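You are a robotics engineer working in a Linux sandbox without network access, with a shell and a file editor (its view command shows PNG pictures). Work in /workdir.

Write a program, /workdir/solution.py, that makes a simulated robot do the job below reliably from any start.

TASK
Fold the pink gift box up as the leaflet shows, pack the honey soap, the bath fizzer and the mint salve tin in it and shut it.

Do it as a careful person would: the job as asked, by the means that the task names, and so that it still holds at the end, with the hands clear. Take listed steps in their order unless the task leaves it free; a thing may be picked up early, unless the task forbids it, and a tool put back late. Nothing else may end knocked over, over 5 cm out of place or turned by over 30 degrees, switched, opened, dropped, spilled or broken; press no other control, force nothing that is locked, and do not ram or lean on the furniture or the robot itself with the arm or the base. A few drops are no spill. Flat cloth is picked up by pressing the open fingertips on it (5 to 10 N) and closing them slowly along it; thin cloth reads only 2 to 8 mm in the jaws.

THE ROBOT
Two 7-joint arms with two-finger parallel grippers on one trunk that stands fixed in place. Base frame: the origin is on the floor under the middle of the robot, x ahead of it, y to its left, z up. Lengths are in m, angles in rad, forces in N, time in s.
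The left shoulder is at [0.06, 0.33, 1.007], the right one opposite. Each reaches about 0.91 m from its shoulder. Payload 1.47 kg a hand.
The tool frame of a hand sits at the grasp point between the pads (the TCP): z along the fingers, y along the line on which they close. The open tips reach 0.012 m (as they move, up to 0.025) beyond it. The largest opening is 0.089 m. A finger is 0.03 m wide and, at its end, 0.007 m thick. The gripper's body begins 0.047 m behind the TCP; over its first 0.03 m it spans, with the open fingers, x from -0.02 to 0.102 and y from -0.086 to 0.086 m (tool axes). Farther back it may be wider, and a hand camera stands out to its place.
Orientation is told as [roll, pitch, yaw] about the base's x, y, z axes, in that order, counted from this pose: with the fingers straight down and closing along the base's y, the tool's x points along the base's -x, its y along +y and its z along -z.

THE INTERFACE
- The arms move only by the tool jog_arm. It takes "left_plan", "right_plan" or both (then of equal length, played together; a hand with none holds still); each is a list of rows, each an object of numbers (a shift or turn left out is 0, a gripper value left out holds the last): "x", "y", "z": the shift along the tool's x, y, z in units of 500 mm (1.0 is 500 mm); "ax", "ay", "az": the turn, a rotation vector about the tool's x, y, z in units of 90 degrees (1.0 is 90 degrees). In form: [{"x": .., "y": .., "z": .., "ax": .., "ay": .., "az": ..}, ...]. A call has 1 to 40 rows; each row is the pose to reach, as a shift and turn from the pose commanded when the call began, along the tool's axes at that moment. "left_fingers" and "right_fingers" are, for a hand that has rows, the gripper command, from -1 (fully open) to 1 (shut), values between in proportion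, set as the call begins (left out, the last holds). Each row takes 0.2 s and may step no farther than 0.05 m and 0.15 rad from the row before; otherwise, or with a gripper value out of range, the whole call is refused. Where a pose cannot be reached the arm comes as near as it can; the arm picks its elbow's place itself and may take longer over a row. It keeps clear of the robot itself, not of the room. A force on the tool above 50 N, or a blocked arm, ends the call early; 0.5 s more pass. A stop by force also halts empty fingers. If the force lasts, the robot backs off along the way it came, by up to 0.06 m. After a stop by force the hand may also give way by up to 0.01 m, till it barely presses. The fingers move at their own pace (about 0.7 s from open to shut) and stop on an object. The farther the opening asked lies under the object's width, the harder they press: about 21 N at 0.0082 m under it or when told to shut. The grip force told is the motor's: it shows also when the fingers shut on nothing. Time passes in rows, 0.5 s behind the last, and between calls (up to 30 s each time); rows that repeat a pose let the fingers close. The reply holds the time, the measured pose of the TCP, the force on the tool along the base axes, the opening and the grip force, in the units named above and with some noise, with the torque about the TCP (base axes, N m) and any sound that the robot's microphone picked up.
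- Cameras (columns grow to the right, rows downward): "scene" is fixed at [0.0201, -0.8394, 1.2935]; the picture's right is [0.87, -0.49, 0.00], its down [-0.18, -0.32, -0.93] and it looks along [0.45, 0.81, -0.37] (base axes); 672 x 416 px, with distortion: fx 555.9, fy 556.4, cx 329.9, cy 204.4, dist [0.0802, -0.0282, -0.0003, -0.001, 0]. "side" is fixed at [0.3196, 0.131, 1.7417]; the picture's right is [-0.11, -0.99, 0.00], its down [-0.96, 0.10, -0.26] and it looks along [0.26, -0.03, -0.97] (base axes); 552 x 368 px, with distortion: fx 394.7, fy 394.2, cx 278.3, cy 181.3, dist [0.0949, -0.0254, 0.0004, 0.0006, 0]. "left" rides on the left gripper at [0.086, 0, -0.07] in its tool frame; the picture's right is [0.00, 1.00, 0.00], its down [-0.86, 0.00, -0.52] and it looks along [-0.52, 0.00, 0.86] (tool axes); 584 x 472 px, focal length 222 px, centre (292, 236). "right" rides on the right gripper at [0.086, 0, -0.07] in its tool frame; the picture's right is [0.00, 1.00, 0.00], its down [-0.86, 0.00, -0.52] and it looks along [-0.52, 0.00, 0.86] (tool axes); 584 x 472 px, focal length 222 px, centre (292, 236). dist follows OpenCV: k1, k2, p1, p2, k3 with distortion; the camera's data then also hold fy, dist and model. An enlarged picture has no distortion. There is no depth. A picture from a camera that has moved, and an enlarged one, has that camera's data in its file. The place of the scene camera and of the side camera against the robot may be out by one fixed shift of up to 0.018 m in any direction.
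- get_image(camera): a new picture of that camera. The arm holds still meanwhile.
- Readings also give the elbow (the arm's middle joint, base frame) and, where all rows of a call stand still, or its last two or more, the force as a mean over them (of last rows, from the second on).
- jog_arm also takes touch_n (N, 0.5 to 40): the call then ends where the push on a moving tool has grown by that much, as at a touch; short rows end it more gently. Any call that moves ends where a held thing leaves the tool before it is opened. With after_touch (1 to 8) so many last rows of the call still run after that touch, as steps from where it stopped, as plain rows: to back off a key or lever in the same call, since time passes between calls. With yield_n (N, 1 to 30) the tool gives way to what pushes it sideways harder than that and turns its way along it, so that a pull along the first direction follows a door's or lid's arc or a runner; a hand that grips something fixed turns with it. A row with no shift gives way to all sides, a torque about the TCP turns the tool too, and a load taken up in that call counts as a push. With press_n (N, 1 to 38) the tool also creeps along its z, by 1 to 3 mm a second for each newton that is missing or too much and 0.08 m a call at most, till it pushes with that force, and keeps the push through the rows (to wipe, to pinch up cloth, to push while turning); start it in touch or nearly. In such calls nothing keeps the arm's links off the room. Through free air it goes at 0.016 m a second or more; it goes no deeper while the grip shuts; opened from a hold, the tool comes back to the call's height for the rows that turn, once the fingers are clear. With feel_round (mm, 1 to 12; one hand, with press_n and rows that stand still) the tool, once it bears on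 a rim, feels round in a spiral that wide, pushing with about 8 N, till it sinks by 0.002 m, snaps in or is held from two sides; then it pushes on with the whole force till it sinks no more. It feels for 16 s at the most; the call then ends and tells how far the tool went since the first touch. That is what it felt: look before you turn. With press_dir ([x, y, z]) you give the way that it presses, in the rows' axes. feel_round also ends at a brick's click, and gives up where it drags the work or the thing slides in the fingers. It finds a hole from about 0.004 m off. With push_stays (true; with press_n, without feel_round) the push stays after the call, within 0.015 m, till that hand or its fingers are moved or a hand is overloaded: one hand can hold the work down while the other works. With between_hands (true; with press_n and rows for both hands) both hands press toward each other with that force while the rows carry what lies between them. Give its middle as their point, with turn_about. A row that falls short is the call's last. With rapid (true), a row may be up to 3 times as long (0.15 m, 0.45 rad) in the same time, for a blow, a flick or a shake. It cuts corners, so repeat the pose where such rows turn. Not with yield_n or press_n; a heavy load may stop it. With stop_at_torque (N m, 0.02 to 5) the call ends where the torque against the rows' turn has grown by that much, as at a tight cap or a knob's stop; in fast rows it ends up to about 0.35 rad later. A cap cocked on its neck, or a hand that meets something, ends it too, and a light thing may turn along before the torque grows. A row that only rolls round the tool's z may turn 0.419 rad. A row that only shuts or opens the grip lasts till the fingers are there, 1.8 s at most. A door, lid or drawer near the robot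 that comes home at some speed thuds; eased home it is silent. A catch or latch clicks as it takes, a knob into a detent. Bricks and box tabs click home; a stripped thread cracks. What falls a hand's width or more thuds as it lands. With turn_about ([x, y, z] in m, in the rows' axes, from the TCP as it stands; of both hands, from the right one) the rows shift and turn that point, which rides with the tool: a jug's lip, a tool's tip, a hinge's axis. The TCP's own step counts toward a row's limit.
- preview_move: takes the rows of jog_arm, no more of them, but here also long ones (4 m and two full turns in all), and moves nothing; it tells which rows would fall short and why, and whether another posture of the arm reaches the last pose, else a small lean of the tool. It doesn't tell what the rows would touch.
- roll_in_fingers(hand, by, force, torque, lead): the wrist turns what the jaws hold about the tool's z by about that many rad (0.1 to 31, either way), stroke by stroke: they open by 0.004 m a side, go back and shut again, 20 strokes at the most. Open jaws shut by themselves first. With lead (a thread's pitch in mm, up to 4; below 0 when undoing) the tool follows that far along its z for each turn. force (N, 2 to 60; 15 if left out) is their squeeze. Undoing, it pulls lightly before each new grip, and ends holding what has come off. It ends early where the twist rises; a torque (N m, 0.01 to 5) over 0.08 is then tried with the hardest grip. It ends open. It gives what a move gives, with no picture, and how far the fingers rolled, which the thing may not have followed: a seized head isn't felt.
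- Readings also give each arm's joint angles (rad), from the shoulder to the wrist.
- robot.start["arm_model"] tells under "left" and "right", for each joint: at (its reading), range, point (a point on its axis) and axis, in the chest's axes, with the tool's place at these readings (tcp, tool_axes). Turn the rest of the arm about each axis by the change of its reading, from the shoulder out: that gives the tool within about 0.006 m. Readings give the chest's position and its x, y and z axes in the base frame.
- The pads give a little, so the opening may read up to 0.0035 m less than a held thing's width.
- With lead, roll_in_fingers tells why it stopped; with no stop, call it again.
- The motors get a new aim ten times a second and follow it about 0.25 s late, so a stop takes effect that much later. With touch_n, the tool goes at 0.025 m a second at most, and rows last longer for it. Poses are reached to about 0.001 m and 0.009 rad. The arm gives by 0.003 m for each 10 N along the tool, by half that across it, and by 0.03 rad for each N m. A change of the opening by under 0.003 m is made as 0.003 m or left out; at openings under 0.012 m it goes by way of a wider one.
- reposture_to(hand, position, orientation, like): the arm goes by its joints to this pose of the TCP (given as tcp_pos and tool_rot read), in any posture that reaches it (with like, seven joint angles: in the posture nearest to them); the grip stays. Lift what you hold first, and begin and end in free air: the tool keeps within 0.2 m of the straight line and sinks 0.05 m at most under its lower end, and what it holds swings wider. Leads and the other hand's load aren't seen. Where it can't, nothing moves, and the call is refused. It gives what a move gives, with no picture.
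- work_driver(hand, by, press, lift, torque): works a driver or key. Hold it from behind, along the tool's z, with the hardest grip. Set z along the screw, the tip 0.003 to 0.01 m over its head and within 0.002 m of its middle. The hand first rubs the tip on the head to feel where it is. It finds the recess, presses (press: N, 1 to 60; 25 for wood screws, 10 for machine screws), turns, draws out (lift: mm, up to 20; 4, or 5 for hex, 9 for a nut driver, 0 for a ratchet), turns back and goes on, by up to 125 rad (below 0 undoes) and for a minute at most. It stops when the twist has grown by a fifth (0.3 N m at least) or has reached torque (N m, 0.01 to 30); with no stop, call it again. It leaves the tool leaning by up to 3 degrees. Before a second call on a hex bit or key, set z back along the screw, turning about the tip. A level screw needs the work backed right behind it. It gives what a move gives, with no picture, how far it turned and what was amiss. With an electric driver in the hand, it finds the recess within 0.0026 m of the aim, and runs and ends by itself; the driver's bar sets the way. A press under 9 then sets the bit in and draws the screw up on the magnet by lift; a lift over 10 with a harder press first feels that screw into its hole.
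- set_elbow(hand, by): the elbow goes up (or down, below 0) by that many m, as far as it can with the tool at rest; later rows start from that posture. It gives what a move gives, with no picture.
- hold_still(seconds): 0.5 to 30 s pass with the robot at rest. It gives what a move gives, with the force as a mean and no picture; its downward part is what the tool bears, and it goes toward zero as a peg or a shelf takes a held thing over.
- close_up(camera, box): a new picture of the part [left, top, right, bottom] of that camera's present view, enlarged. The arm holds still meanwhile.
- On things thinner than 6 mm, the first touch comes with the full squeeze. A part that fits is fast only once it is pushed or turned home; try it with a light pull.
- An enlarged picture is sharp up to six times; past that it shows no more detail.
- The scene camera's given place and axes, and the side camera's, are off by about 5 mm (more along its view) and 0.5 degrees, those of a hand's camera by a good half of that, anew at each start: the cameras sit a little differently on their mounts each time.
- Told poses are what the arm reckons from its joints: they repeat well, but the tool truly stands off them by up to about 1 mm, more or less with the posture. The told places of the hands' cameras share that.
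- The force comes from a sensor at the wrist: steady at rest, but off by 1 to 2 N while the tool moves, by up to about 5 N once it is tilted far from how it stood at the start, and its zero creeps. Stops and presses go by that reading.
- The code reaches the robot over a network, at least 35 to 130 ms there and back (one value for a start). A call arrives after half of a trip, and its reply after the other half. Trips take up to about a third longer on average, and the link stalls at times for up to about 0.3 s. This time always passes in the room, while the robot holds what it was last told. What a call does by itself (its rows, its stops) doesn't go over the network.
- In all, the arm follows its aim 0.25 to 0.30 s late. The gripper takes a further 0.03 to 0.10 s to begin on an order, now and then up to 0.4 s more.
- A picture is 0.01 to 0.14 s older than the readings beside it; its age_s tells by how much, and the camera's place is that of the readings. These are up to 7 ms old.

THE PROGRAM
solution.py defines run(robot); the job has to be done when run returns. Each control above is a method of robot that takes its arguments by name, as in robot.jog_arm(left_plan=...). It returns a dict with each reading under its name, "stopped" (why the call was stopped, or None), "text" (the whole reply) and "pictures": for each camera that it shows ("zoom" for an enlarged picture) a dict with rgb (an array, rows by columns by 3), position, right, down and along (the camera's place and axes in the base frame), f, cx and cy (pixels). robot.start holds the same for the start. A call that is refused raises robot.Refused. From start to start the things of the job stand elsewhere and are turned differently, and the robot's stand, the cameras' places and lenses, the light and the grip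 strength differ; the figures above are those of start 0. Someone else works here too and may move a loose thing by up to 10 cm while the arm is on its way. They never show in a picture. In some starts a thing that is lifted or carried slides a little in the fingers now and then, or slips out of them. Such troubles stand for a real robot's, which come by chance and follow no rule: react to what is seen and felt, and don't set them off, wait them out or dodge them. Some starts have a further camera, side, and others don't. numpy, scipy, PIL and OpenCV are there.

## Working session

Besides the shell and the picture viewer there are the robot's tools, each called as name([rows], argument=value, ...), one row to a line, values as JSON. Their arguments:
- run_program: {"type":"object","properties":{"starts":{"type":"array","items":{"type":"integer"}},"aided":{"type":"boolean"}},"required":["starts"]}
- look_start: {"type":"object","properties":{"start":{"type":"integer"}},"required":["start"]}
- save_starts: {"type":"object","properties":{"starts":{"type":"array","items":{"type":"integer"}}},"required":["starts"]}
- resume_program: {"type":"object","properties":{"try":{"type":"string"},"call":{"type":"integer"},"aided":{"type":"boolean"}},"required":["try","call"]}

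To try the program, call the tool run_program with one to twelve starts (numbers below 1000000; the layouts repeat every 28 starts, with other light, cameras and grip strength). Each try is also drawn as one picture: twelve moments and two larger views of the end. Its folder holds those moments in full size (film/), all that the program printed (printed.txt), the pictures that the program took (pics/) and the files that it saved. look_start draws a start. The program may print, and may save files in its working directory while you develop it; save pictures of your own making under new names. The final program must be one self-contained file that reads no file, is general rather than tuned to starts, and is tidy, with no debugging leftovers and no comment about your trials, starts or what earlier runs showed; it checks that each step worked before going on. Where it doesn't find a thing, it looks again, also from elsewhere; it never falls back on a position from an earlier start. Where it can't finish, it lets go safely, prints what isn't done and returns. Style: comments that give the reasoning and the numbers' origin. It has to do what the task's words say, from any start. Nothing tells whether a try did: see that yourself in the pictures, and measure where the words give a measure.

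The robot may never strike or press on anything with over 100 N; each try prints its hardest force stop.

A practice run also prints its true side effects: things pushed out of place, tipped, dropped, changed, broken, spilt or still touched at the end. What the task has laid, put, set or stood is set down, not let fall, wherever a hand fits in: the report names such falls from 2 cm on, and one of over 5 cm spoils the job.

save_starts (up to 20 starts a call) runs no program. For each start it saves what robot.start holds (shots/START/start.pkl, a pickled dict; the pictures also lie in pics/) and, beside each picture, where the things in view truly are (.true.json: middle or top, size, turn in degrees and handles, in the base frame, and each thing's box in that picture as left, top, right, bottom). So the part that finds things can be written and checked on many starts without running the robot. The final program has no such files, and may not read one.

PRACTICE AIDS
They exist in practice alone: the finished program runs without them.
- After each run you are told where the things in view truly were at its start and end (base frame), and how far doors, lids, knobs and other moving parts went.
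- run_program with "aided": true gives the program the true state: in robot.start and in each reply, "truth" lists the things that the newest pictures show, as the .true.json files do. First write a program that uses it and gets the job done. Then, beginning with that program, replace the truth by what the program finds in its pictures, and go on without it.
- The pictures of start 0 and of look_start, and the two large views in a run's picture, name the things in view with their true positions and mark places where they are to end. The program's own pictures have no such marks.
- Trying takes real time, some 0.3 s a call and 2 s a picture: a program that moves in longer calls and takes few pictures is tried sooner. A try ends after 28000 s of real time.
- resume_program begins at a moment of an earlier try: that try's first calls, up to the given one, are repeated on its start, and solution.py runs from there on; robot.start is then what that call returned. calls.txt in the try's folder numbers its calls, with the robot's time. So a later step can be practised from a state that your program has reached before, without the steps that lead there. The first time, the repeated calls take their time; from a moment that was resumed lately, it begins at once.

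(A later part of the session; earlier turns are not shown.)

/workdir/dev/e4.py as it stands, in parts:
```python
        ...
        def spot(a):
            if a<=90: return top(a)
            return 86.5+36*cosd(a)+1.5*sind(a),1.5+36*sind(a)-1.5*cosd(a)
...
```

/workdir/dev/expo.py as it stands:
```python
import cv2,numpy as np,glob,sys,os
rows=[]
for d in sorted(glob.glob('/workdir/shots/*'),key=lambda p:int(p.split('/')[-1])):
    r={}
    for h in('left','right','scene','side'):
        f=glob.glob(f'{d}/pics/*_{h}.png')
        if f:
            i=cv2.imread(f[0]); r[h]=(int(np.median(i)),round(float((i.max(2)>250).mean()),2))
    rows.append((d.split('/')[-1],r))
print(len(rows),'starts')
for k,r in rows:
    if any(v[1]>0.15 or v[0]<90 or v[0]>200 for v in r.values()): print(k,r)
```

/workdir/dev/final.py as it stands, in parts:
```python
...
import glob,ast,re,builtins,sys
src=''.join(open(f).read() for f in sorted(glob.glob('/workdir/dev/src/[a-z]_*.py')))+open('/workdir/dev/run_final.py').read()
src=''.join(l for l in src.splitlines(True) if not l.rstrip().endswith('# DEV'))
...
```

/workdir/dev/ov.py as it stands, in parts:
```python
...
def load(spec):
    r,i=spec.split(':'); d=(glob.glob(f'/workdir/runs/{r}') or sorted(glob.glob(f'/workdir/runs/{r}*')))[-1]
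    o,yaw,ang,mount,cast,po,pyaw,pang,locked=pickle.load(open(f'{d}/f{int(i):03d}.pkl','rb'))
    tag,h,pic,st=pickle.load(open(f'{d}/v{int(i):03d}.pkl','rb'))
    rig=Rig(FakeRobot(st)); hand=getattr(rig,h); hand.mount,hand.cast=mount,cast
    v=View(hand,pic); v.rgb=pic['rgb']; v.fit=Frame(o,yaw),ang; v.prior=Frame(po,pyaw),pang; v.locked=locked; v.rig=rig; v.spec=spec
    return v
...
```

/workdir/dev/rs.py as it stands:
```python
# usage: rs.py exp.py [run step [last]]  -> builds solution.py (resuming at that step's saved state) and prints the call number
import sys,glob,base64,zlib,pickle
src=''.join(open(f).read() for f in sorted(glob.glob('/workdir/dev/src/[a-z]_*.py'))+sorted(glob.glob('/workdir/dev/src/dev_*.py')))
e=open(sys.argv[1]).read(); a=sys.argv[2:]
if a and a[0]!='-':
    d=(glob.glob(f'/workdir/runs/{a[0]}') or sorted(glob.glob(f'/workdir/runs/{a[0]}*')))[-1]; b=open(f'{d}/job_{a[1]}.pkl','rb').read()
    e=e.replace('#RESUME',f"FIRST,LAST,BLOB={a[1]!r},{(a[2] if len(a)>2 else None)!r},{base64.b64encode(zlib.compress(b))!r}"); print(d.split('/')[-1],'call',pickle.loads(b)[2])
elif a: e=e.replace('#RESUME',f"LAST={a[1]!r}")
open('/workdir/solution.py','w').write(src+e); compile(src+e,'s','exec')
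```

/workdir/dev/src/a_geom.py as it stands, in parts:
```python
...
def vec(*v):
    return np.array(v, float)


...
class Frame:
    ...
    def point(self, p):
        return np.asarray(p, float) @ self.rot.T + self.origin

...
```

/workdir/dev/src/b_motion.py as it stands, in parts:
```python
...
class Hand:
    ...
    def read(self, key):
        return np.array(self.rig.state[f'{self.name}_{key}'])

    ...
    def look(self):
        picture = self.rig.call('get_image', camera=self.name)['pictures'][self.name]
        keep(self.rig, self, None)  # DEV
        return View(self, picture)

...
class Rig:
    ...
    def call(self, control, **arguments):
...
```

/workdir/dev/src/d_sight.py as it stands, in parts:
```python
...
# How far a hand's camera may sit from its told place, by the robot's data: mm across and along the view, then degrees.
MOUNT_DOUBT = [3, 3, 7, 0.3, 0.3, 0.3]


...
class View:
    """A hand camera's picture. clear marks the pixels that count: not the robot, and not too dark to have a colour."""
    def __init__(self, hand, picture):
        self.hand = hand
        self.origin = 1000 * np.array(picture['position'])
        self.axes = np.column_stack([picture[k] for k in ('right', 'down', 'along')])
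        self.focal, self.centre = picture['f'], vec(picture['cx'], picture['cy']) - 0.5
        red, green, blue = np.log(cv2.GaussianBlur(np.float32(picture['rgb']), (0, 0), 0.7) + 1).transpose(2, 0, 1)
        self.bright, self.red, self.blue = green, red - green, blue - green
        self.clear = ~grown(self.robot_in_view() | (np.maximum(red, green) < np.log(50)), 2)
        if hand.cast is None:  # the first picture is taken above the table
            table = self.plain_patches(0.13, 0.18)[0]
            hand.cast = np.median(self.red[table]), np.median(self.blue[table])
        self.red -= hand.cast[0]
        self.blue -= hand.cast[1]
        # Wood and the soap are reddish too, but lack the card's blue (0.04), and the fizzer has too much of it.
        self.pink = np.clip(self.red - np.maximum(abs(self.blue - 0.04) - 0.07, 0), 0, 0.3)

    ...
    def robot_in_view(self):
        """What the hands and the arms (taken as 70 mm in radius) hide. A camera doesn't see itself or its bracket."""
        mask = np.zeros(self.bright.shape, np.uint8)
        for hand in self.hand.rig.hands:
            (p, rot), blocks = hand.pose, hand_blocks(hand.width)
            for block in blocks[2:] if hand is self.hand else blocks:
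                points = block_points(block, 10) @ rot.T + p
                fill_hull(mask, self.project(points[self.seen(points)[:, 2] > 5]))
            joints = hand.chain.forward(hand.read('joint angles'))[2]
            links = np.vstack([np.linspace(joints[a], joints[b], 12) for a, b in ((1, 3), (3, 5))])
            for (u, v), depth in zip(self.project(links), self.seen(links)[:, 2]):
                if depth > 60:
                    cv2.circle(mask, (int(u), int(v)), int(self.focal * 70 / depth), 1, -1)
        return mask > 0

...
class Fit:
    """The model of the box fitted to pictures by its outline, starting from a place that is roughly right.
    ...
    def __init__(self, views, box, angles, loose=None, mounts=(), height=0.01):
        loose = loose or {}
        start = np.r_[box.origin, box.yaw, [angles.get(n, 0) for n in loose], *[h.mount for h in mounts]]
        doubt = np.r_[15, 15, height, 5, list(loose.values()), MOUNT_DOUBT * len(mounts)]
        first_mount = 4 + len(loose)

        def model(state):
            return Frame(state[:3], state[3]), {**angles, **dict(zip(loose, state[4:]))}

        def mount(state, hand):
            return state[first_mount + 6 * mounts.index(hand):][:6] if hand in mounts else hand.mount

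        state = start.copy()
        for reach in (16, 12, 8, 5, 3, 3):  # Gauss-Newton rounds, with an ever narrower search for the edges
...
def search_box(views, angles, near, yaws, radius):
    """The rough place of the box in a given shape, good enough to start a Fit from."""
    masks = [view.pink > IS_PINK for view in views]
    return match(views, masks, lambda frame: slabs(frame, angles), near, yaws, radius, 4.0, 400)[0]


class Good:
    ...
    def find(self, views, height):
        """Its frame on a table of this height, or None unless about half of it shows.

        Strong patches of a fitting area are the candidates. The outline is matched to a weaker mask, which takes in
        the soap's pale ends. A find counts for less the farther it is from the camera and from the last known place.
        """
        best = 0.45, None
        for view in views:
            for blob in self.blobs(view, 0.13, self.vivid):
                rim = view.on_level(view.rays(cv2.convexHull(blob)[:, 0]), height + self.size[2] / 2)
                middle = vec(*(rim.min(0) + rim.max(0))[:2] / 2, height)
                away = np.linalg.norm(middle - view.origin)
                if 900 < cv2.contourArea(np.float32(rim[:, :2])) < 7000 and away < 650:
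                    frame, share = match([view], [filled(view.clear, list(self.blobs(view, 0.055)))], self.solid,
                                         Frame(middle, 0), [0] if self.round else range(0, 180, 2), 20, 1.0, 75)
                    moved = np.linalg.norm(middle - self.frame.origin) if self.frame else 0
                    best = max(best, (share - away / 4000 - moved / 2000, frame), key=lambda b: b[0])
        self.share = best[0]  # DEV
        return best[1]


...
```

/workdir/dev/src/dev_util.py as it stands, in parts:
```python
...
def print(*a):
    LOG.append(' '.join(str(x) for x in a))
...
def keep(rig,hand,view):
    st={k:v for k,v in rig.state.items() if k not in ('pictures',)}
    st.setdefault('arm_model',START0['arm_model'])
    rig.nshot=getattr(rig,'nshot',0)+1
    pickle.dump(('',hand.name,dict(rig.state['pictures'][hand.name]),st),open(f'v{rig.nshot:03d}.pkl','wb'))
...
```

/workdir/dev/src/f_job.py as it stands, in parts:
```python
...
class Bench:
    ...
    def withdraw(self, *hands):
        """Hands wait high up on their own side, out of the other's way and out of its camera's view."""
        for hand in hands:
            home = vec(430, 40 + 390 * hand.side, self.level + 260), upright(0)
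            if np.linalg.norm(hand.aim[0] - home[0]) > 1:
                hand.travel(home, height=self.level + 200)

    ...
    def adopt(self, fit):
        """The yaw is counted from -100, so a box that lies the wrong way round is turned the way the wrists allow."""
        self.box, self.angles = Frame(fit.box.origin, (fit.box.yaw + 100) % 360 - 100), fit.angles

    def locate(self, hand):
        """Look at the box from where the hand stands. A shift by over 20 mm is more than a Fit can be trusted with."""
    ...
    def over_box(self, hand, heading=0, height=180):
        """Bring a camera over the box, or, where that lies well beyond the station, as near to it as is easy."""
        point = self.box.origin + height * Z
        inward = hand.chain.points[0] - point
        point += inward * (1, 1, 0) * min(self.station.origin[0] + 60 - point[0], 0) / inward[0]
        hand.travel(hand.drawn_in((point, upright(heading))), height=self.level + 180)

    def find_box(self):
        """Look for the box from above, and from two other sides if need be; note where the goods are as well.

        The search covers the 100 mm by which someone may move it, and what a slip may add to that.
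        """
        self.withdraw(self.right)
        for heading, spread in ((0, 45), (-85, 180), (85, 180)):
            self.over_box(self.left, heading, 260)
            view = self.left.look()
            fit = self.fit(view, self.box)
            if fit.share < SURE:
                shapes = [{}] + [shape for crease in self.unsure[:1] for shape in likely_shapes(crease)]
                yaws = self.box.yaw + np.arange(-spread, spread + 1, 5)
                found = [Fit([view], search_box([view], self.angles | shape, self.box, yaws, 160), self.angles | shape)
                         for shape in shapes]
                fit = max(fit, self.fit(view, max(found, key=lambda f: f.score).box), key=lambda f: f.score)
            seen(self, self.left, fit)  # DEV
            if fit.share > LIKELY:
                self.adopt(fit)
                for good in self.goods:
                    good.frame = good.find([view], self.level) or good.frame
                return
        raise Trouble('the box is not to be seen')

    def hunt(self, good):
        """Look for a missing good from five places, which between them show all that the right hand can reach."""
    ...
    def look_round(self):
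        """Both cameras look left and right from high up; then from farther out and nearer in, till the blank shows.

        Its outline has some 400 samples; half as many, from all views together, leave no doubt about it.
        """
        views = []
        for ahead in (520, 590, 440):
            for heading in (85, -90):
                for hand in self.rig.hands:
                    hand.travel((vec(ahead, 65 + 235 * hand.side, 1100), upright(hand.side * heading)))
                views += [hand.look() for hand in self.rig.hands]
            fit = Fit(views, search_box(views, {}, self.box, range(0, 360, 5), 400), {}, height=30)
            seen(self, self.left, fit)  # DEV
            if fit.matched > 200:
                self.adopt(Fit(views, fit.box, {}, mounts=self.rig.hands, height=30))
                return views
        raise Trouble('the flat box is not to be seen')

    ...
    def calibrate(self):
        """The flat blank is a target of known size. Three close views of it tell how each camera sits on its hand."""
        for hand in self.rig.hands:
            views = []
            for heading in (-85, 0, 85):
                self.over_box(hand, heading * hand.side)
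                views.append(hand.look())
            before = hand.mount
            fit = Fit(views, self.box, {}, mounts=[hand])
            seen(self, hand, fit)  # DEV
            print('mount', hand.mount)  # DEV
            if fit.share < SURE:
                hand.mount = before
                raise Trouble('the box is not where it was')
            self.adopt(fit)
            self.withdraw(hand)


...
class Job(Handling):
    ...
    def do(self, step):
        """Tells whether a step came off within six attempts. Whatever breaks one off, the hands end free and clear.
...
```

save_starts(starts=[3040,3041,3042,3043,3044,3045,3046,3047,3048,3049,3050,3051,3052,3053,3054,3055,3056,3057,3058,3059])

```text
shots/3040: start.pkl, pics/000_scene.true.json, pics/000_right.true.json, pics/000_left.true.json, pics/000_side.true.json
shots/3041: start.pkl, pics/000_scene.true.json, pics/000_right.true.json, pics/000_left.true.json, pics/000_side.true.json
shots/3042: start.pkl, pics/000_scene.true.json, pics/000_right.true.json, pics/000_left.true.json, pics/000_side.true.json
shots/3043: start.pkl, pics/000_scene.true.json, pics/000_right.true.json, pics/000_left.true.json, pics/000_side.true.json
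shots/3044: start.pkl, pics/000_scene.true.json, pics/000_right.true.json, pics/000_left.true.json, pics/000_side.true.json
shots/3045: start.pkl, pics/000_scene.true.json, pics/000_right.true.json, pics/000_left.true.json, pics/000_side.true.json
shots/3046: start.pkl, pics/000_scene.true.json, pics/000_right.true.json, pics/000_left.true.json, pics/000_side.true.json
shots/3047: start.pkl, pics/000_scene.true.json, pics/000_right.true.json, pics/000_left.true.json, pics/000_side.true.json
shots/3048: start.pkl, pics/000_scene.true.json, pics/000_right.true.json, pics/000_left.true.json, pics/000_side.true.json
shots/3049: start.pkl, pics/000_scene.true.json, pics/000_right.true.json, pics/000_left.true.json, pics/000_side.true.json
shots/3050: start.pkl, pics/000_scene.true.json, pics/000_right.true.json, pics/000_left.true.json, pics/000_side.true.json
shots/3051: start.pkl, pics/000_scene.true.json, pics/000_right.true.json, pics/000_left.true.json, pics/000_side.true.json
shots/3052: start.pkl, pics/000_scene.true.json, pics/000_right.true.json, pics/000_left.true.json, pics/000_side.true.json
shots/3053: start.pkl, pics/000_scene.true.json, pics/000_right.true.json, pics/000_left.true.json, pics/000_side.true.json
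shots/3054: start.pkl, pics/000_scene.true.json, pics/000_right.true.json, pics/000_left.true.json, pics/000_side.true.json
shots/3055: start.pkl, pics/000_scene.true.json, pics/000_right.true.json, pics/000_left.true.json, pics/000_side.true.json
shots/3056: start.pkl, pics/000_scene.true.json, pics/000_right.true.json, pics/000_left.true.json, pics/000_side.true.json
shots/3057: start.pkl, pics/000_scene.true.json, pics/000_right.true.json, pics/000_left.true.json, pics/000_side.true.json
shots/3058: start.pkl, pics/000_scene.true.json, pics/000_right.true.json, pics/000_left.true.json, pics/000_side.true.json
shots/3059: start.pkl, pics/000_scene.true.json, pics/000_right.true.json, pics/000_left.true.json, pics/000_side.true.json
```

```bash
cd /workdir && python3 dev/expo.py
```

```text
128 starts
0 {'left': (147, 0.0), 'right': (150, 0.0), 'scene': (207, 0.24), 'side': (167, 0.08)}
22 {'left': (149, 0.0), 'right': (168, 0.0), 'scene': (171, 0.0), 'side': (185, 0.21)}
1150 {'left': (144, 0.0), 'right': (254, 0.79), 'scene': (161, 0.0), 'side': (145, 0.04)}
3007 {'left': (131, 0.0), 'right': (151, 0.0), 'scene': (190, 0.12), 'side': (141, 0.24)}
3048 {'left': (146, 0.0), 'right': (135, 0.0), 'scene': (156, 0.04), 'side': (196, 0.22)}
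```

```bash
cd /workdir && cmp solution.py dev/bak/solution_076.py && echo "solution.py is the tested build" && diff -rq dev/src dev/bak/src_076; cat dev/src/dev_util.py; cat dev/exp.py; echo ----; cat dev/run_final.py; grep -n "DEV" dev/src/[a-f]_*.py; echo ----; grep -n "look()\|self.locate(\|over_box(\|def withdraw" dev/src/*.py | cut -c1-170
```

```text
solution.py is the tested build
import pickle, os, sys, traceback
np.set_printoptions(precision=1, suppress=True, linewidth=200)
SHORT={'right side':'RS','left side':'LS','right front ear':'RFE','left front ear':'LFE','right back ear':'RBE','left back ear':'LBE','front wall':'FW','wall top':'WT','inner wall':'IW','back wall':'BW','lid':'LID','lid flap':'FL','right lid wing':'RW','left lid wing':'LW'}
MINE={('side',1):'RS',('side',-1):'LS',('front ear',1):'RFE',('front ear',-1):'LFE',('back ear',1):'RBE',('back ear',-1):'LBE','front':'FW','rim':'WT','inner':'IW','back':'BW','lid':'LID','flap':'FL',('wing',1):'RW',('wing',-1):'LW'}
LOG=[]
_print=print
def print(*a):
    LOG.append(' '.join(str(x) for x in a))
def truth(rig):
    return {t['name'].replace('pink gift box ',''):t for t in rig.state.get('truth',[])}
def true_frame(rig):
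    T=truth(rig); t=T['pink gift box']; c=1000*np.array(t['centre']); c[2]=740
    yaw=t['yaw']
    if 'left side' in T and 'right side' in T and 'back wall' in T and 'front wall' in T:
        a=np.array(T['right side']['pivot'])-T['left side']['pivot']; b=np.array(T['back wall']['pivot'])-T['front wall']['pivot']
        yaw=np.degrees(np.arctan2(a[1]-b[0],a[0]+b[1]))
    return Frame(c,yaw)
SEEN={}
def angs(rig):
    T=truth(rig); ch=[n for n in SHORT if n in T and abs(T[n]['now']-SEEN.get(n,0))>0.9]
    for n in ch: SEEN[n]=T[n]['now']
    s=' '.join(f"{SHORT[n]}={T[n]['now']:.0f}" for n in ch)
    if 'pink gift box' in T:
        t=T['pink gift box']; b=f" box={','.join(str(int(round(1000*x))) for x in t['centre'])},{t['yaw']:.0f},{t['tilt']}"
        if b!=SEEN.get('box'): s+=b; SEEN['box']=b
    return s
def ints(v,d=0): return ','.join(f'{x:.{d}f}' for x in v)
def rep(J,h,tag='',pt=(0,0,0)):
    F=J.box; st=h.rig.state
    print(f'{h.rig.ncall}',tag,h.name[0],ints(F.local(h.where(pt))),'F'+ints(F.rot.T@h.force),f'w{h.width:.1f}',angs(h.rig),(st['stopped'] or '')[:30])
def seen(J,h,fit):
    T=truth(J.rig); s=''
    if 'pink gift box' in T:
        t=true_frame(J.rig); s='err '+ints(np.r_[fit.box.origin-t.origin,(fit.box.yaw-t.yaw+180)%360-180][[0,1,3]],1)
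        tr={SHORT[n]:T[n]['now'] for n in SHORT if n in T}
        s+=' '+' '.join(f"{MINE[n]}~{a:.0f}({tr[MINE[n]]:.0f})" for n,a in fit.angles.items() if MINE[n] in tr and abs(a-tr[MINE[n]])>2.5)
    else: s=ints(np.r_[fit.box.origin[:2],fit.box.yaw],1)+' '+' '.join(f'{MINE[n]}~{a:.0f}' for n,a in fit.angles.items() if n not in J.locked)
    print(f'{J.rig.ncall} see{J.rig.nshot}',h.name[0],fit.matched,f'{fit.share:.2f}',s)
    pickle.dump((fit.box.origin,fit.box.yaw,fit.angles,h.mount,h.cast,J.box.origin,J.box.yaw,J.angles,J.locked),open(f'f{J.rig.nshot:03d}.pkl','wb'))
def goodseen(J,g,heading,lean):
    T=truth(J.rig); s=''
    if g.name in T: t=T[g.name]; s='err '+ints(np.r_[g.frame.origin[:2]-1000*np.array(t['centre'][:2]),0 if g.round else (g.frame.yaw-t['yaw']+90)%180-90])
    print(f'{J.rig.ncall} see{J.rig.nshot}',g.name[:5],ints(g.frame.origin[:2]),f'h{heading:.0f} l{lean} {g.share:.2f}',s)
def keep(rig,hand,view):
    st={k:v for k,v in rig.state.items() if k not in ('pictures',)}
    st.setdefault('arm_model',START0['arm_model'])
    rig.nshot=getattr(rig,'nshot',0)+1
    pickle.dump(('',hand.name,dict(rig.state['pictures'][hand.name]),st),open(f'v{rig.nshot:03d}.pkl','wb'))
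def zoom(rig,P,cam='scene',size=150):
    if not hasattr(rig,'cams'): rig.cams={}
    c=rig.cams.get(cam)
    if c is None: c=rig.cams[cam]=rig.call('get_image',camera=cam)['pictures'][cam]
    d=np.array(P)-1000*np.array(c['position']); z=d@c['along']; u=c['cx']+c['f']*(d@c['right'])/z; v=c['cy']+c['f']*(d@c['down'])/z; r=c['f']*size/z
    H,W=c['rgb'].shape[:2]
    return rig.call('close_up',camera=cam,box=[int(max(0,u-r)),int(max(0,v-r*.75)),int(min(W,u+r)),int(min(H,v+r*.75))])
def handgap(rig,a=None,wa=None):
    return round(float(gap_to_hand(hand_points(rig.left.pose,rig.left.width),rig.right.pose,rig.right.width)))
def save_job(J,name):
    d={k:v for k,v in J.__dict__.items() if k not in ('rig','left','right')}
    def flat(o):
        if isinstance(o,(Frame,Good,Table)): return ('OBJ',type(o).__name__,flat(o.__dict__))
        if isinstance(o,dict): return {k:flat(v) for k,v in o.items()}
        if isinstance(o,list): return [flat(v) for v in o]
        if isinstance(o,tuple) and o and isinstance(o[0],Frame): return [flat(v) for v in o]
        return o
    pickle.dump((flat(d),[(h.mount,h.cast,h.aim,h.loaded) for h in J.rig.hands],getattr(J.rig,'ncall',0)),open(f'job_{name}.pkl','wb'))
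def load_job(J,blob):
    d,hs,n=pickle.loads(blob)
    def un(o):
        if isinstance(o,tuple) and len(o)==3 and isinstance(o[0],str) and o[0]=='OBJ':
            c=globals()[o[1]]; x=c.__new__(c); x.__dict__.update(un(o[2])); return x
        if isinstance(o,dict): return {k:un(v) for k,v in o.items()}
        if isinstance(o,list): return [un(v) for v in o]
        return o
    J.__dict__.update(un(d)); J.rig.ncall=n
    for h,(m,c,a,l) in zip(J.rig.hands,hs): h.mount,h.cast,h.aim,h.loaded=m,c,a,l
def dump_log(tail=3):
    open('log.txt','w').write('\n'.join(LOG)+'\n')
    for l in [l for l in LOG if l.startswith(('TROUBLE','Traceback','NOT','DONE'))][-tail:]: _print(l[:200])
def truth(b):
    return {t['name'].replace('pink gift box ',''):t for t in b.last.get('truth',[])}
def angs(b,*names):
    T=truth(b); s=' '.join(f"{n}={t['now']}" for n,t in T.items() if 'now' in t and (n in names or (not names and abs(t['now'])>0.5)))
    if 'pink gift box' in T: t=T['pink gift box']; s+=f" box={t['centre']},{t['yaw']},{t['tilt']}"
    return s
class Fr:
    def __init__(s,c,yaw): s.c=np.array(c,float); s.R=Rz(yaw)
    def p(s,*v): return s.c+s.R@np.array(v,float)/1000
    def v(s,*v): return s.R@np.array(v,float)
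    def inv(s,p): return s.R.T@(np.array(p)-s.c)*1000
def at(P,R,pt): return (np.array(P)-R@np.array(pt)/1000,R)
def touch(b,h,d,n=3,fingers={}):
    p,R=b.cmd[h]; k=max(1,int(np.ceil(np.linalg.norm(d)/0.002)))
    k=min(k,40)
    return b.play({h:[(p+np.array(d)*i/k,R) for i in range(1,k+1)]},fingers,touch_n=n)
def rep(b,F,h,tag='',pt=(0,0,0),names=()):
    p,R=b.pose(h)
    print(tag,h[0],np.round(F.inv(p+R@np.array(pt)/1000),1),'F',np.round(F.R.T@np.array(b.last[h+'_contact_force']),1),angs(b,*names),(b.last['stopped'] or '')[:60], 't',b.last['time'],[l for l in b.last['text'].split('\n') if 'reach' in l or 'sound' in l or 'heard' in l])
def zoom(b,P,cam='scene',size=0.15):
    c=b.r.start['pictures'].get(cam) if 'pictures' in b.r.start else None
    if c is None or cam in ('left','right'): c=b.r.get_image(camera=cam)['pictures'][cam]
    d=np.array(P)-c['position']; z=d@c['along']; u=c['cx']+c['f']*(d@c['right'])/z; v=c['cy']+c['f']*(d@c['down'])/z; r=c['f']*size/z
    H,W=c['rgb'].shape[:2]
    return b.r.close_up(camera=cam,box=[int(max(0,u-r)),int(max(0,v-r*.75)),int(min(W,u+r)),int(min(H,v+r*.75))])
def hold(b,h,n=15,rows=8):
    p,R=b.cmd[h]
    b.play({h:[(p,R)]*rows},press_n=n,push_stays=True,press_dir=(R.T@[0,0,-1]).tolist()); b.sync(h)
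----


def run(robot):
    job = Job(robot)
    steps = job.steps()
    for done, (step, _) in enumerate(steps):
        if not job.do(step):
            print('Not done: ' + '; '.join(words for _, words in steps[done:]) + '.')
            return
    print('The box is folded, packed and shut.')
dev/src/b_motion.py:57:        keep(self.rig, self, None)  # DEV
dev/src/b_motion.py:129:                print('ALARM', stop[:60])  # DEV
dev/src/b_motion.py:136:                print('STOP', stop[:200], self.pose[0], self.force, self.read('joint angles'))  # DEV
dev/src/b_motion.py:186:            print('REFUSED', above[0])  # DEV
dev/src/b_motion.py:204:        start = start if 'arm_model' in start else START0  # DEV
dev/src/b_motion.py:214:        self.ncall = getattr(self, 'ncall', 0) + 1  # DEV
dev/src/d_sight.py:316:        self.share = best[0]  # DEV
dev/src/f_job.py:80:        seen(self, hand, fit)  # DEV
dev/src/f_job.py:109:            seen(self, self.left, fit)  # DEV
dev/src/f_job.py:139:            seen(self, self.left, fit)  # DEV
dev/src/f_job.py:167:        seen(self, self.left, fit)  # DEV
dev/src/f_job.py:173:        print('level', self.level, 'edge', self.table.edge, [h.mount for h in self.rig.hands])  # DEV
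dev/src/f_job.py:185:            seen(self, hand, fit)  # DEV
dev/src/f_job.py:186:            print('mount', hand.mount)  # DEV
dev/src/f_job.py:250:            goodseen(self, good, heading, lean)  # DEV
dev/src/f_job.py:260:                rep(self, hand, 'grasp')  # DEV
dev/src/f_job.py:290:        rep(self, hand, 'above')  # DEV
dev/src/f_job.py:294:        rep(self, hand, 'down')  # DEV
dev/src/f_job.py:358:        rep(self, hand, 'hold')  # DEV
dev/src/f_job.py:369:        rep(self, hand, 'pinch')  # DEV
dev/src/f_job.py:386:        rep(self, hand, 'twisted')  # DEV
dev/src/f_job.py:394:        rep(self, hand, 'free')  # DEV
dev/src/f_job.py:400:        rep(self, hand, 'carried')  # DEV
dev/src/f_job.py:489:            rep(self, hand, 'in', tip)  # DEV
dev/src/f_job.py:497:                rep(self, hand, 'lifted', tip)  # DEV
dev/src/f_job.py:501:            rep(self, hand, 'SLIPPED', tip)  # DEV
dev/src/f_job.py:506:        rep(self, hand, 'set')  # DEV
dev/src/f_job.py:578:                print('TROUBLE', step.__name__, '' if isinstance(trouble, Trouble) else traceback.format_exc()[-700:], angs(self.rig))  # DEV
dev/src/f_job.py:608:                print('plan', place.origin, yaw, lifter.name, end)  # DEV
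dev/src/f_job.py:743:        rep(self, hand, 'arc')  # DEV
dev/src/f_job.py:746:        rep(self, hand, 'free')  # DEV
dev/src/f_job.py:766:        rep(self, hand, 'up')  # DEV
dev/src/f_job.py:769:        rep(self, hand, 'on')  # DEV
dev/src/f_job.py:776:            rep(self, hand, f'rim {x:.0f} {y:.0f} {z:.0f}', (0, 6.3 * np.sign(hand.aim[1][2, 1]), tip_reach(0)))  # DEV
dev/src/f_job.py:778:        rep(self, hand, 'held', (0, 6.3 * np.sign(hand.aim[1][2, 1]), tip_reach(0)))  # DEV
dev/src/f_job.py:780:        rep(self, hand, 'free', (0, 0, tip_reach(0)))  # DEV
dev/src/f_job.py:791:                rep(self, hand, 'rolled', fingertip(hand.aim[1], Y, hand.width))  # DEV
dev/src/f_job.py:809:        rep(self, hand, 'squeezed', fingertip(hand.aim[1], Y, hand.width))  # DEV
dev/src/f_job.py:811:        rep(self, hand, f'clicks {self.rig.clicks}', fingertip(hand.aim[1], Y, hand.width))  # DEV
dev/src/f_job.py:819:        rep(self, hand, f'clicks {self.rig.clicks}', (0, 0, tip_reach(0)))  # DEV
dev/src/f_job.py:855:        rep(self, hand, 'rim', (0, 0, tip_reach(0)))  # DEV
dev/src/f_job.py:885:            rep(self, right, 'tipped')  # DEV
dev/src/f_job.py:894:            rep(self, left, 'raised')  # DEV
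dev/src/f_job.py:899:        rep(self, right, 'level')  # DEV
dev/src/f_job.py:968:            print(good.name[:5], self.box.local(good.frame.origin)[:2], f'{good.share:.2f}', self.is_packed(good))  # DEV
dev/src/f_job.py:1017:            rep(self, hand, 'arc')  # DEV
dev/src/f_job.py:1028:        rep(self, hand, 'wall')  # DEV
dev/src/f_job.py:1032:            rep(self, hand, 'spread')  # DEV
dev/src/f_job.py:1044:        print('mismatch', view.mismatch(self.box, self.angles | SHUT), self.angles['back'] + self.angles['lid'])  # DEV
dev/src/f_job.py:1067:        rep(self, left, 'ajar')  # DEV
dev/src/f_job.py:1071:        rep(self, right, 'pushed')  # DEV
dev/src/f_job.py:1076:            rep(self, right, f'down {ajar} L{left.force}')  # DEV
dev/src/f_job.py:1081:            rep(self, left, f'home {ajar}')  # DEV
dev/src/f_job.py:1085:        rep(self, left, 'up')  # DEV
----
dev/src/f_job.py:45:    def withdraw(self, *hands):
dev/src/f_job.py:78:        view = hand.look()
dev/src/f_job.py:86:    def over_box(self, hand, heading=0, height=180):
dev/src/f_job.py:100:            self.over_box(self.left, heading, 260)
dev/src/f_job.py:101:            view = self.left.look()
dev/src/f_job.py:122:            frame = good.find([self.right.look()], self.level)
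dev/src/f_job.py:137:                views += [hand.look() for hand in self.rig.hands]
dev/src/f_job.py:181:                self.over_box(hand, heading * hand.side)
dev/src/f_job.py:182:                views.append(hand.look())
dev/src/f_job.py:249:            expected, good.frame = good.frame, good.find([hand.look()], self.level) or self.hunt(good)
dev/src/f_job.py:377:        self.locate(hand)
dev/src/f_job.py:448:        self.locate(hand)
dev/src/f_job.py:473:            self.locate(hand)
dev/src/f_job.py:640:        self.locate(lifter)
dev/src/f_job.py:658:        self.locate(hand)
dev/src/f_job.py:715:        self.locate(hand)
dev/src/f_job.py:831:            self.locate(hand)
dev/src/f_job.py:834:            self.locate(hand)
dev/src/f_job.py:851:        self.locate(hand)
dev/src/f_job.py:870:        self.locate(self.left)
dev/src/f_job.py:963:        self.over_box(self.right)
dev/src/f_job.py:964:        view = self.locate(self.right)
dev/src/f_job.py:1041:        self.over_box(self.left, 0, 240)
dev/src/f_job.py:1042:        view = self.locate(self.left)
dev/src/f_job.py:1054:        self.locate(right)
```

```bash
cd /workdir && python3 - <<'E'
import pickle,glob,numpy as np
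R=[]
for f in glob.glob('shots/*/start.pkl'):
    s=pickle.load(open(f,'rb')); P=s['pictures']; c=P['scene']
    d=np.array([.515,.1,.74])-c['position']; z=d@c['along']
    R.append([*c['position'],c['f'],*c['rgb'].shape[:2],P['left']['f'],P['right']['f'],np.degrees(np.arcsin(-d[2]/np.linalg.norm(d))),z,c['cx']+c['f']*(d@c['right'])/z,c['cy']+c['f']*(d@c['down'])/z,
      max((P[h]['rgb'].min(2)>250).mean() for h in('left','right')),'side' in P])
R=np.array(R,float); np.set_printoptions(precision=2,suppress=True,linewidth=200)
print('x y z f H W fl fr elev depth u v burnt side'); print(R.min(0)); print(np.median(R,0)); print(R.max(0)); print(np.sort(R[:,12])[-5:])
E
sed -n 18,62p dev/src/b_motion.py; sed -n 196,219p dev/src/b_motion.py; cat dev/e16.py | head -50; ls -t dev/*.py | head -8
```

```text
x y z f H W fl fr elev depth u v burnt side
[ -0.23  -1.13   1.04 438.8  416.   672.   221.7  221.7   15.82   0.77 221.11 188.73   0.     1.  ]
[  0.22  -0.63   1.16 555.9  416.   672.   221.7  221.7   26.23   0.92 316.15 254.96   0.     1.  ]
[  1.02   0.91   1.39 555.9  416.   672.   221.7  221.7   36.29   1.35 456.43 318.68   0.65   1.  ]
[0.03 0.04 0.06 0.06 0.65]


class Hand:
    """One arm with its gripper and its camera.

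    aim is the pose last commanded, from which the robot counts the rows of the next call. loaded tells that the
    fingers are meant to hold something. cast and mount are the camera's colour cast and its offset from its told place.
    """
    GIVE = 0.6  # mm for each N by which the commanded pose stays below the true one after a press

    def __init__(self, rig, name):
        self.rig, self.name, self.chain = rig, name, rig.chains[name]
        self.side = 1 if name == 'left' else -1
        self.aim = self.pose
        self.loaded = False
        self.cast, self.mount = None, np.zeros(6)

    def read(self, key):
        return np.array(self.rig.state[f'{self.name}_{key}'])

    @property
    def pose(self):
        return (1000 * self.read('tcp_pos'),
                Rotation.from_euler('xyz', self.read('tool_rot')).as_matrix() @ TOOL_AT_ZERO)

    @property
    def width(self):
        return 1000 * float(self.read('width'))

    @property
    def force(self):
        return self.read('contact_force')

    def where(self, on_tool):
        p, rot = self.pose
        return p + rot @ np.asarray(on_tool, float)

    def look(self):
        picture = self.rig.call('get_image', camera=self.name)['pictures'][self.name]
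        keep(self.rig, self, None)  # DEV
        return View(self, picture)

    def attitude(self, rot):
        """A tool's lean from upright (a rotation vector) and its heading.



class Rig:
    """The robot, its newest readings, and the number of clicks that its microphone has heard."""

    def __init__(self, robot):
        self.robot, self.state, self.clicks = robot, dict(robot.start), 0
        start = robot.start
        start = start if 'arm_model' in start else START0  # DEV
        self.chains = {h: Chain(start['arm_model'][h], start['chest position'], start['chest axes']) for h in HANDS}
        self.hands = self.left, self.right = [Hand(self, h) for h in HANDS]

    def call(self, control, **arguments):
        try:
            reply = getattr(self.robot, control)(**arguments)
        except self.robot.Refused as refusal:
            raise Refusal(str(refusal)) from refusal
        self.state.update(reply)
        self.ncall = getattr(self, 'ncall', 0) + 1  # DEV
        self.clicks += sum(line.count('click') for line in reply['text'].split('\n') if 'heard' in line)
        return reply

    def wait(self, seconds):
        self.call('hold_still', seconds=seconds)
OFF=(0,0,0)
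#RESUME
def run(robot):
    J=Job(robot); rig=J.rig; h=J.right
    rig.call('get_image',camera='scene'); t=true_frame(rig)
    print('state',angs(rig))
    J.box=Frame(t.origin+OFF,t.yaw); J.angles=dict(CURLED)
    try: J.break_rim(h); t2=true_frame(rig); J.box=t2; J.roll_over(h)
    except Exception: print('Traceback',traceback.format_exc()[-500:])
    open('log.txt','w').write('\n'.join(LOG)+'\n')
dev/expo.py
dev/e16.py
dev/e15.py
dev/e14.py
dev/astdiff.py
dev/final.py
dev/run_final.py
dev/offv.py
```

```bash
cd /workdir && grep -l "FIRST" dev/*.py; tail -32 dev/bak/$(ls -t dev/bak | grep -E "^solution_0[56]" | head -1) 2>/dev/null | cut -c1-200 | tail -5; ls dev/bak | tr '\n' ' '; for f in $(grep -l "FIRST" dev/*.py | head -2); do echo "== $f"; cut -c1-200 $f; done
python3 - <<'E'
import re
def sub(f,a,b):
    s=open(f).read(); assert s.count(a)==1,(f,a,s.count(a)); open(f,'w').write(s.replace(a,b))
B,D,F=['/workdir/dev/src/'+n for n in('b_motion.py','d_sight.py','f_job.py')]
sub(B,'''    fingers are meant to hold something. cast and mount are the camera's colour cast and its offset from its told place.
    """''','''    fingers are meant to hold something. cast and mount are the camera's colour cast and its offset from its told place.
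    A hand is blind if over a third of its picture is burnt out, as the card then looks as white as the table. The
    scene camera takes its camera's part, and cast and mount are then that one's.
    """''')
sub(B,'''        self.cast, self.mount = None, np.zeros(6)

''','''        self.cast, self.mount = None, np.zeros(6)
        self.blind = np.mean(rig.first_pictures[name]['rgb'].min(axis=2) > 250) > 1 / 3
        self.blind = self.blind or name == FORCE_BLIND(rig)  # DEV

''')
sub(B,'''    def look(self):
        picture = self.rig.call('get_image', camera=self.name)['pictures'][self.name]
        keep(self.rig, self, None)  # DEV
        return View(self, picture)
''','''    def look(self, spot):
        """A picture that shows a spot. Enlarged twice, the scene camera's is about as fine as a hand's from 250 mm."""
        if not self.blind:
            return View(self, self.rig.call('get_image', camera=self.name)['pictures'][self.name])
        scene = self.rig.first_pictures['scene']
        x, y, z = np.array([scene[k] for k in ('right', 'down', 'along')]) @ (spot / 1000 - scene['position'])
        half = vec(*scene['rgb'].shape[1::-1]) / 2
        corner = np.clip(vec(scene['cx'], scene['cy']) + scene['f'] * vec(x, y) / z - half / 2, 0, half)
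        part = [int(pixel) for pixel in (*corner, *corner + half)]
        return View(self, self.rig.call('close_up', camera='scene', box=part)['pictures']['zoom'])
''')
sub(B,'''        self.hands = self.left, self.right = [Hand''','''        self.first_pictures = start['pictures']
        self.first_pictures = start['pictures'] if 'scene' in start['pictures'] else FIRST_PICTURES(robot)  # DEV
        self.hands = self.left, self.right = [Hand''')
sub(D,'''        self.hand = hand
        self.origin = 1000''','''        self.hand = hand
        keep(hand.rig, hand, picture)  # DEV
        self.origin = 1000''')
sub(D,"blocks[2:] if hand is self.hand else blocks:","blocks[2:] if hand is self.hand and not hand.blind else blocks:")
sub(D,'''MOUNT_DOUBT = [3, 3, 7, 0.3, 0.3, 0.3]
''','''# The scene camera may be out by 18 mm more.
MOUNT_DOUBT, SCENE_DOUBT = [3, 3, 7, 0.3, 0.3, 0.3], [12, 12, 15, 0.5, 0.5, 0.5]
''')
sub(D,'''        doubt = np.r_[15, 15, height, 5, list(loose.values()), MOUNT_DOUBT * len(mounts)]
''','''        doubt = np.r_[15, 15, height, 5, list(loose.values()),
                      *[SCENE_DOUBT if hand.blind else MOUNT_DOUBT for hand in mounts]]
''')
sub(D,'''                away = np.linalg.norm(middle - view.origin)
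                if 900 < cv2.contourArea(np.float32(rim[:, :2])) < 7000 and away < 650:''','''                coarse = np.linalg.norm(middle - view.origin) / view.focal
                if 900 < cv2.contourArea(np.float32(rim[:, :2])) < (11000 if view.hand.blind else 7000) and coarse < 2.93:''')
sub(D,"share - away / 4000 -","share - coarse / 18 -")
sub(F,"        view = hand.look()\n","        view = hand.look(self.box.point((0, 50, 50)))\n")
sub(F,"view = self.left.look()","view = self.left.look(self.box.origin)")
sub(F,"good.find([self.right.look()], self.level)","good.find([self.right.look(vec(x, y, self.level))], self.level)")
sub(F,'''                views += [hand.look() for hand in self.rig.hands]
            fit = Fit(views, search_box(views, {}, self.box, range(0, 360, 5), 400), {}, height=30)
''','''                views += [hand.look(self.box.origin) for hand in self.rig.hands]
            near = [view for view in views if not view.hand.blind]
            fit = Fit(near, search_box(near, {}, self.box, range(0, 360, 5), 400), {}, height=30)
''')
sub(F,'''                self.adopt(Fit(views, fit.box, {}, mounts=self.rig.hands, height=30))
''','''                for view in views[-2:]:
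                    if view.hand.blind:  # the scene camera is too far out for a Fit, so it is first set right roughly
                        seeming = search_box([view], {}, fit.box, [fit.box.yaw], 100)
                        view.hand.mount[:3] = (fit.box.origin - seeming.origin) @ view.axes
                self.adopt(Fit(views, fit.box, {}, mounts=self.rig.hands, height=30))
''')
sub(F,'''how each camera sits on its hand."""
        for hand in self.rig.hands:
            views = []
''','''how each camera sits on its hand.

        The scene camera has one view only, so it comes last and is fitted together with the hand's views.
        """
        views = []
        for hand in sorted(self.rig.hands, key=lambda h: h.blind):
            views = views if hand.blind else []
''')
sub(F,"views.append(hand.look())","views.append(hand.look(self.box.origin))")
sub(F,"            expected, good.frame = good.frame, good.find([hand.look()], self.level) or self.hunt(good)\n",
"            expected = good.frame\n            good.frame = good.find([hand.look(expected.origin)], self.level) or self.hunt(good)\n")
sub(F,'''    def find_box(self):
''','''    def look_down(self, hand, other, height):
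        """Locate the box from straight above, which only a hand that isn't blind can do."""
        if hand.blind:
            hand, other = other, hand
        self.withdraw(other)
        self.over_box(hand, 0, height)
        return self.locate(hand)

    def find_box(self):
''')
sub(F,'''        self.over_box(self.right)
        view = self.locate(self.right)
''','''        view = self.look_down(self.right, self.left, 180)
''')
sub(F,'''        self.withdraw(self.right)
        self.over_box(self.left, 0, 240)
        view = self.locate(self.left)
''','''        view = self.look_down(self.left, self.right, 240)
''')
s=open(F).read(); i=s.index('view = self.look_down(self.left, self.right, 240)'); print(s[i:i+420])
U='/workdir/dev/src/dev_util.py'
sub(U,"dict(rig.state['pictures'][hand.name]),st)","dict(view),st)")
open(U,'a').write('''def FORCE_BLIND(rig): return None
def FIRST_PICTURES(robot): return {c:robot.get_image(camera=c)['pictures'][c] for c in ('left','right','scene')}
''')
E
```

```text
dev/e11.py
dev/e12.py
dev/e13.py
dev/e14.py
dev/rs.py
solution_076.py src_041 src_042 src_047 src_049 src_050 src_052 src_053 src_058 src_059 src_060 src_076 == dev/e11.py
FIRST,LAST,BLOB=None,None,None
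#RESUME
def run(robot):
    J=Job(robot); steps=[s for s,_ in J.steps()]; names=[s.__name__ for s in steps]
    if BLOB:
        import base64,zlib; load_job(J,zlib.decompress(base64.b64decode(BLOB)))
    try:
        for step in steps[names.index(FIRST) if FIRST else 0:names.index(LAST)+1 if LAST else None]:
            print('==',step.__name__,getattr(J.rig,'ncall',0),J.rig.state['time']); save_job(J,step.__name__)
            if 'before_step' in globals(): before_step(J,step.__name__)
            if not J.do(step): print('NOT DONE',step.__name__); break
        else:
            if not LAST: J.withdraw(*J.rig.hands)
            print('DONE',angs(J.rig))
    except Exception: print('Traceback',traceback.format_exc()[-900:])
    dump_log()
== dev/e12.py
def shove(J,by,yaw):
    belief=J.box; J.free_hands(); goal=Frame(J.box.origin+vec(*by,0),J.box.yaw+yaw); hand=J.left
    if 'front' in J.locked: hand=J.right; J.carry_by_front(goal); J.let_go(hand,90)
    elif J.angles.get(SIDE[-1],0)>35: hand,end=J.take_first_side(goal); J.carry_by_side(hand,end,goal); J.let_go(hand,90)
    else:
        J.over_box(hand); hand.follow(raised(J.on_base(),120),raised(J.on_base(),25),opening=OPEN); hand.approach(raised(J.on_base(),2)); hand.press(8); hand.shift(vec(*by,0),step=8,press_n=8); hand.l
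    J.withdraw(*J.rig.hands); J.box=belief; print('SHOVED',by,yaw,angs(J.rig))
SHOVES={'first_side':((20,70),0),'second_side':((50,60),14),'front_ears':((-10,70),-12),'front_wall':((60,40),10),'back_ears':((40,60),-15),'lid_parts':((50,-40),12),'pack':((30,60),15),'shut_lid':((4
def before_step(J,name):
    if name in SHOVES: shove(J,*SHOVES[name])
FIRST,LAST,BLOB=None,None,None
#RESUME
def run(robot):
    J=Job(robot); steps=[s for s,_ in J.steps()]; names=[s.__name__ for s in steps]
    if BLOB:
        import base64,zlib; load_job(J,zlib.decompress(base64.b64decode(BLOB)))
    try:
        for step in steps[names.index(FIRST) if FIRST else 0:names.index(LAST)+1 if LAST else None]:
            print('==',step.__name__,getattr(J.rig,'ncall',0),J.rig.state['time']); save_job(J,step.__name__)
            if 'before_step' in globals(): before_step(J,step.__name__)
            if not J.do(step): print('NOT DONE',step.__name__); break
        else:
            if not LAST: J.withdraw(*J.rig.hands)
            print('DONE',angs(J.rig))
    except Exception: print('Traceback',traceback.format_exc()[-900:])
    dump_log()
view = self.look_down(self.left, self.right, 240)
        self.withdraw(self.left)
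        print('mismatch', view.mismatch(self.box, self.angles | SHUT), self.angles['back'] + self.angles['lid'])  # DEV
        return self.angles['back'] + self.angles['lid'] > 174 and view.mismatch(self.box, self.angles | SHUT) < 0.02

    def shut_lid(self):
        left, right = self.left, self.right
        if 'lid' in self.unsure
```

```bash
cd /workdir && python3 - <<'E'
F='/workdir/dev/src/f_job.py'; s=open(F).read()
a='''        view = self.look_down(self.left, self.right, 240)
        self.withdraw(self.left)
'''
assert s.count(a)==1; open(F,'w').write(s.replace(a,a.replace('withdraw(self.left)','withdraw(view.hand)')))
open('/workdir/dev/e17.py','w').write('''def FORCE_BLIND(rig):
    if np.mean(rig.first_pictures['right']['rgb'].min(axis=2) > 250) > 1/3: return None
    side='right' if int(1e4*rig.first_pictures['scene']['position'][2]+0.5)%2 else 'left'
    print('BLIND',side,rig.first_pictures['scene']['position']*100); return side
'''+open('/workdir/dev/e11.py').read())
import pickle,numpy as np
for k in range(2000,2012):
    c=pickle.load(open(f'/workdir/shots/{k}/start.pkl','rb'))['pictures']['scene']; print(k,np.round(c['position'],2),'right' if int(1e4*c['position'][2]+0.5)%2 else 'left')
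E
python3 dev/final.py /tmp/chk.py; python3 dev/rs.py dev/e17.py
```

```text
2000 [ 0.25 -0.68  1.11] right
2001 [ 0.29 -0.56  1.25] left
2002 [ 0.8  -0.91  1.05] left
2003 [-0.14 -0.94  1.09] left
2004 [ 0.4  -0.72  1.13] left
2005 [-0.06  0.79  1.14] right
2006 [ 0.48 -0.81  1.2 ] left
2007 [ 0.38 -0.78  1.2 ] left
2008 [-0.12 -0.4   1.26] left
2009 [0.11 0.81 1.21] left
2010 [ 0.25 -0.89  1.06] left
2011 [ 0.3  -0.97  1.3 ] right
WORD 396 for earlier in poses[-2::-1]:
WORD 397 posture = self.chain.solve(earlier, posture, relax=5)[0]
LONG/WS 874 122                 if 900 < cv2.contourArea(np.float32(rim[:, :2])) < (11
undefined set()
unused {'_', 'run'}
attrs never read set()
self attrs never set set()
1995 lines
```

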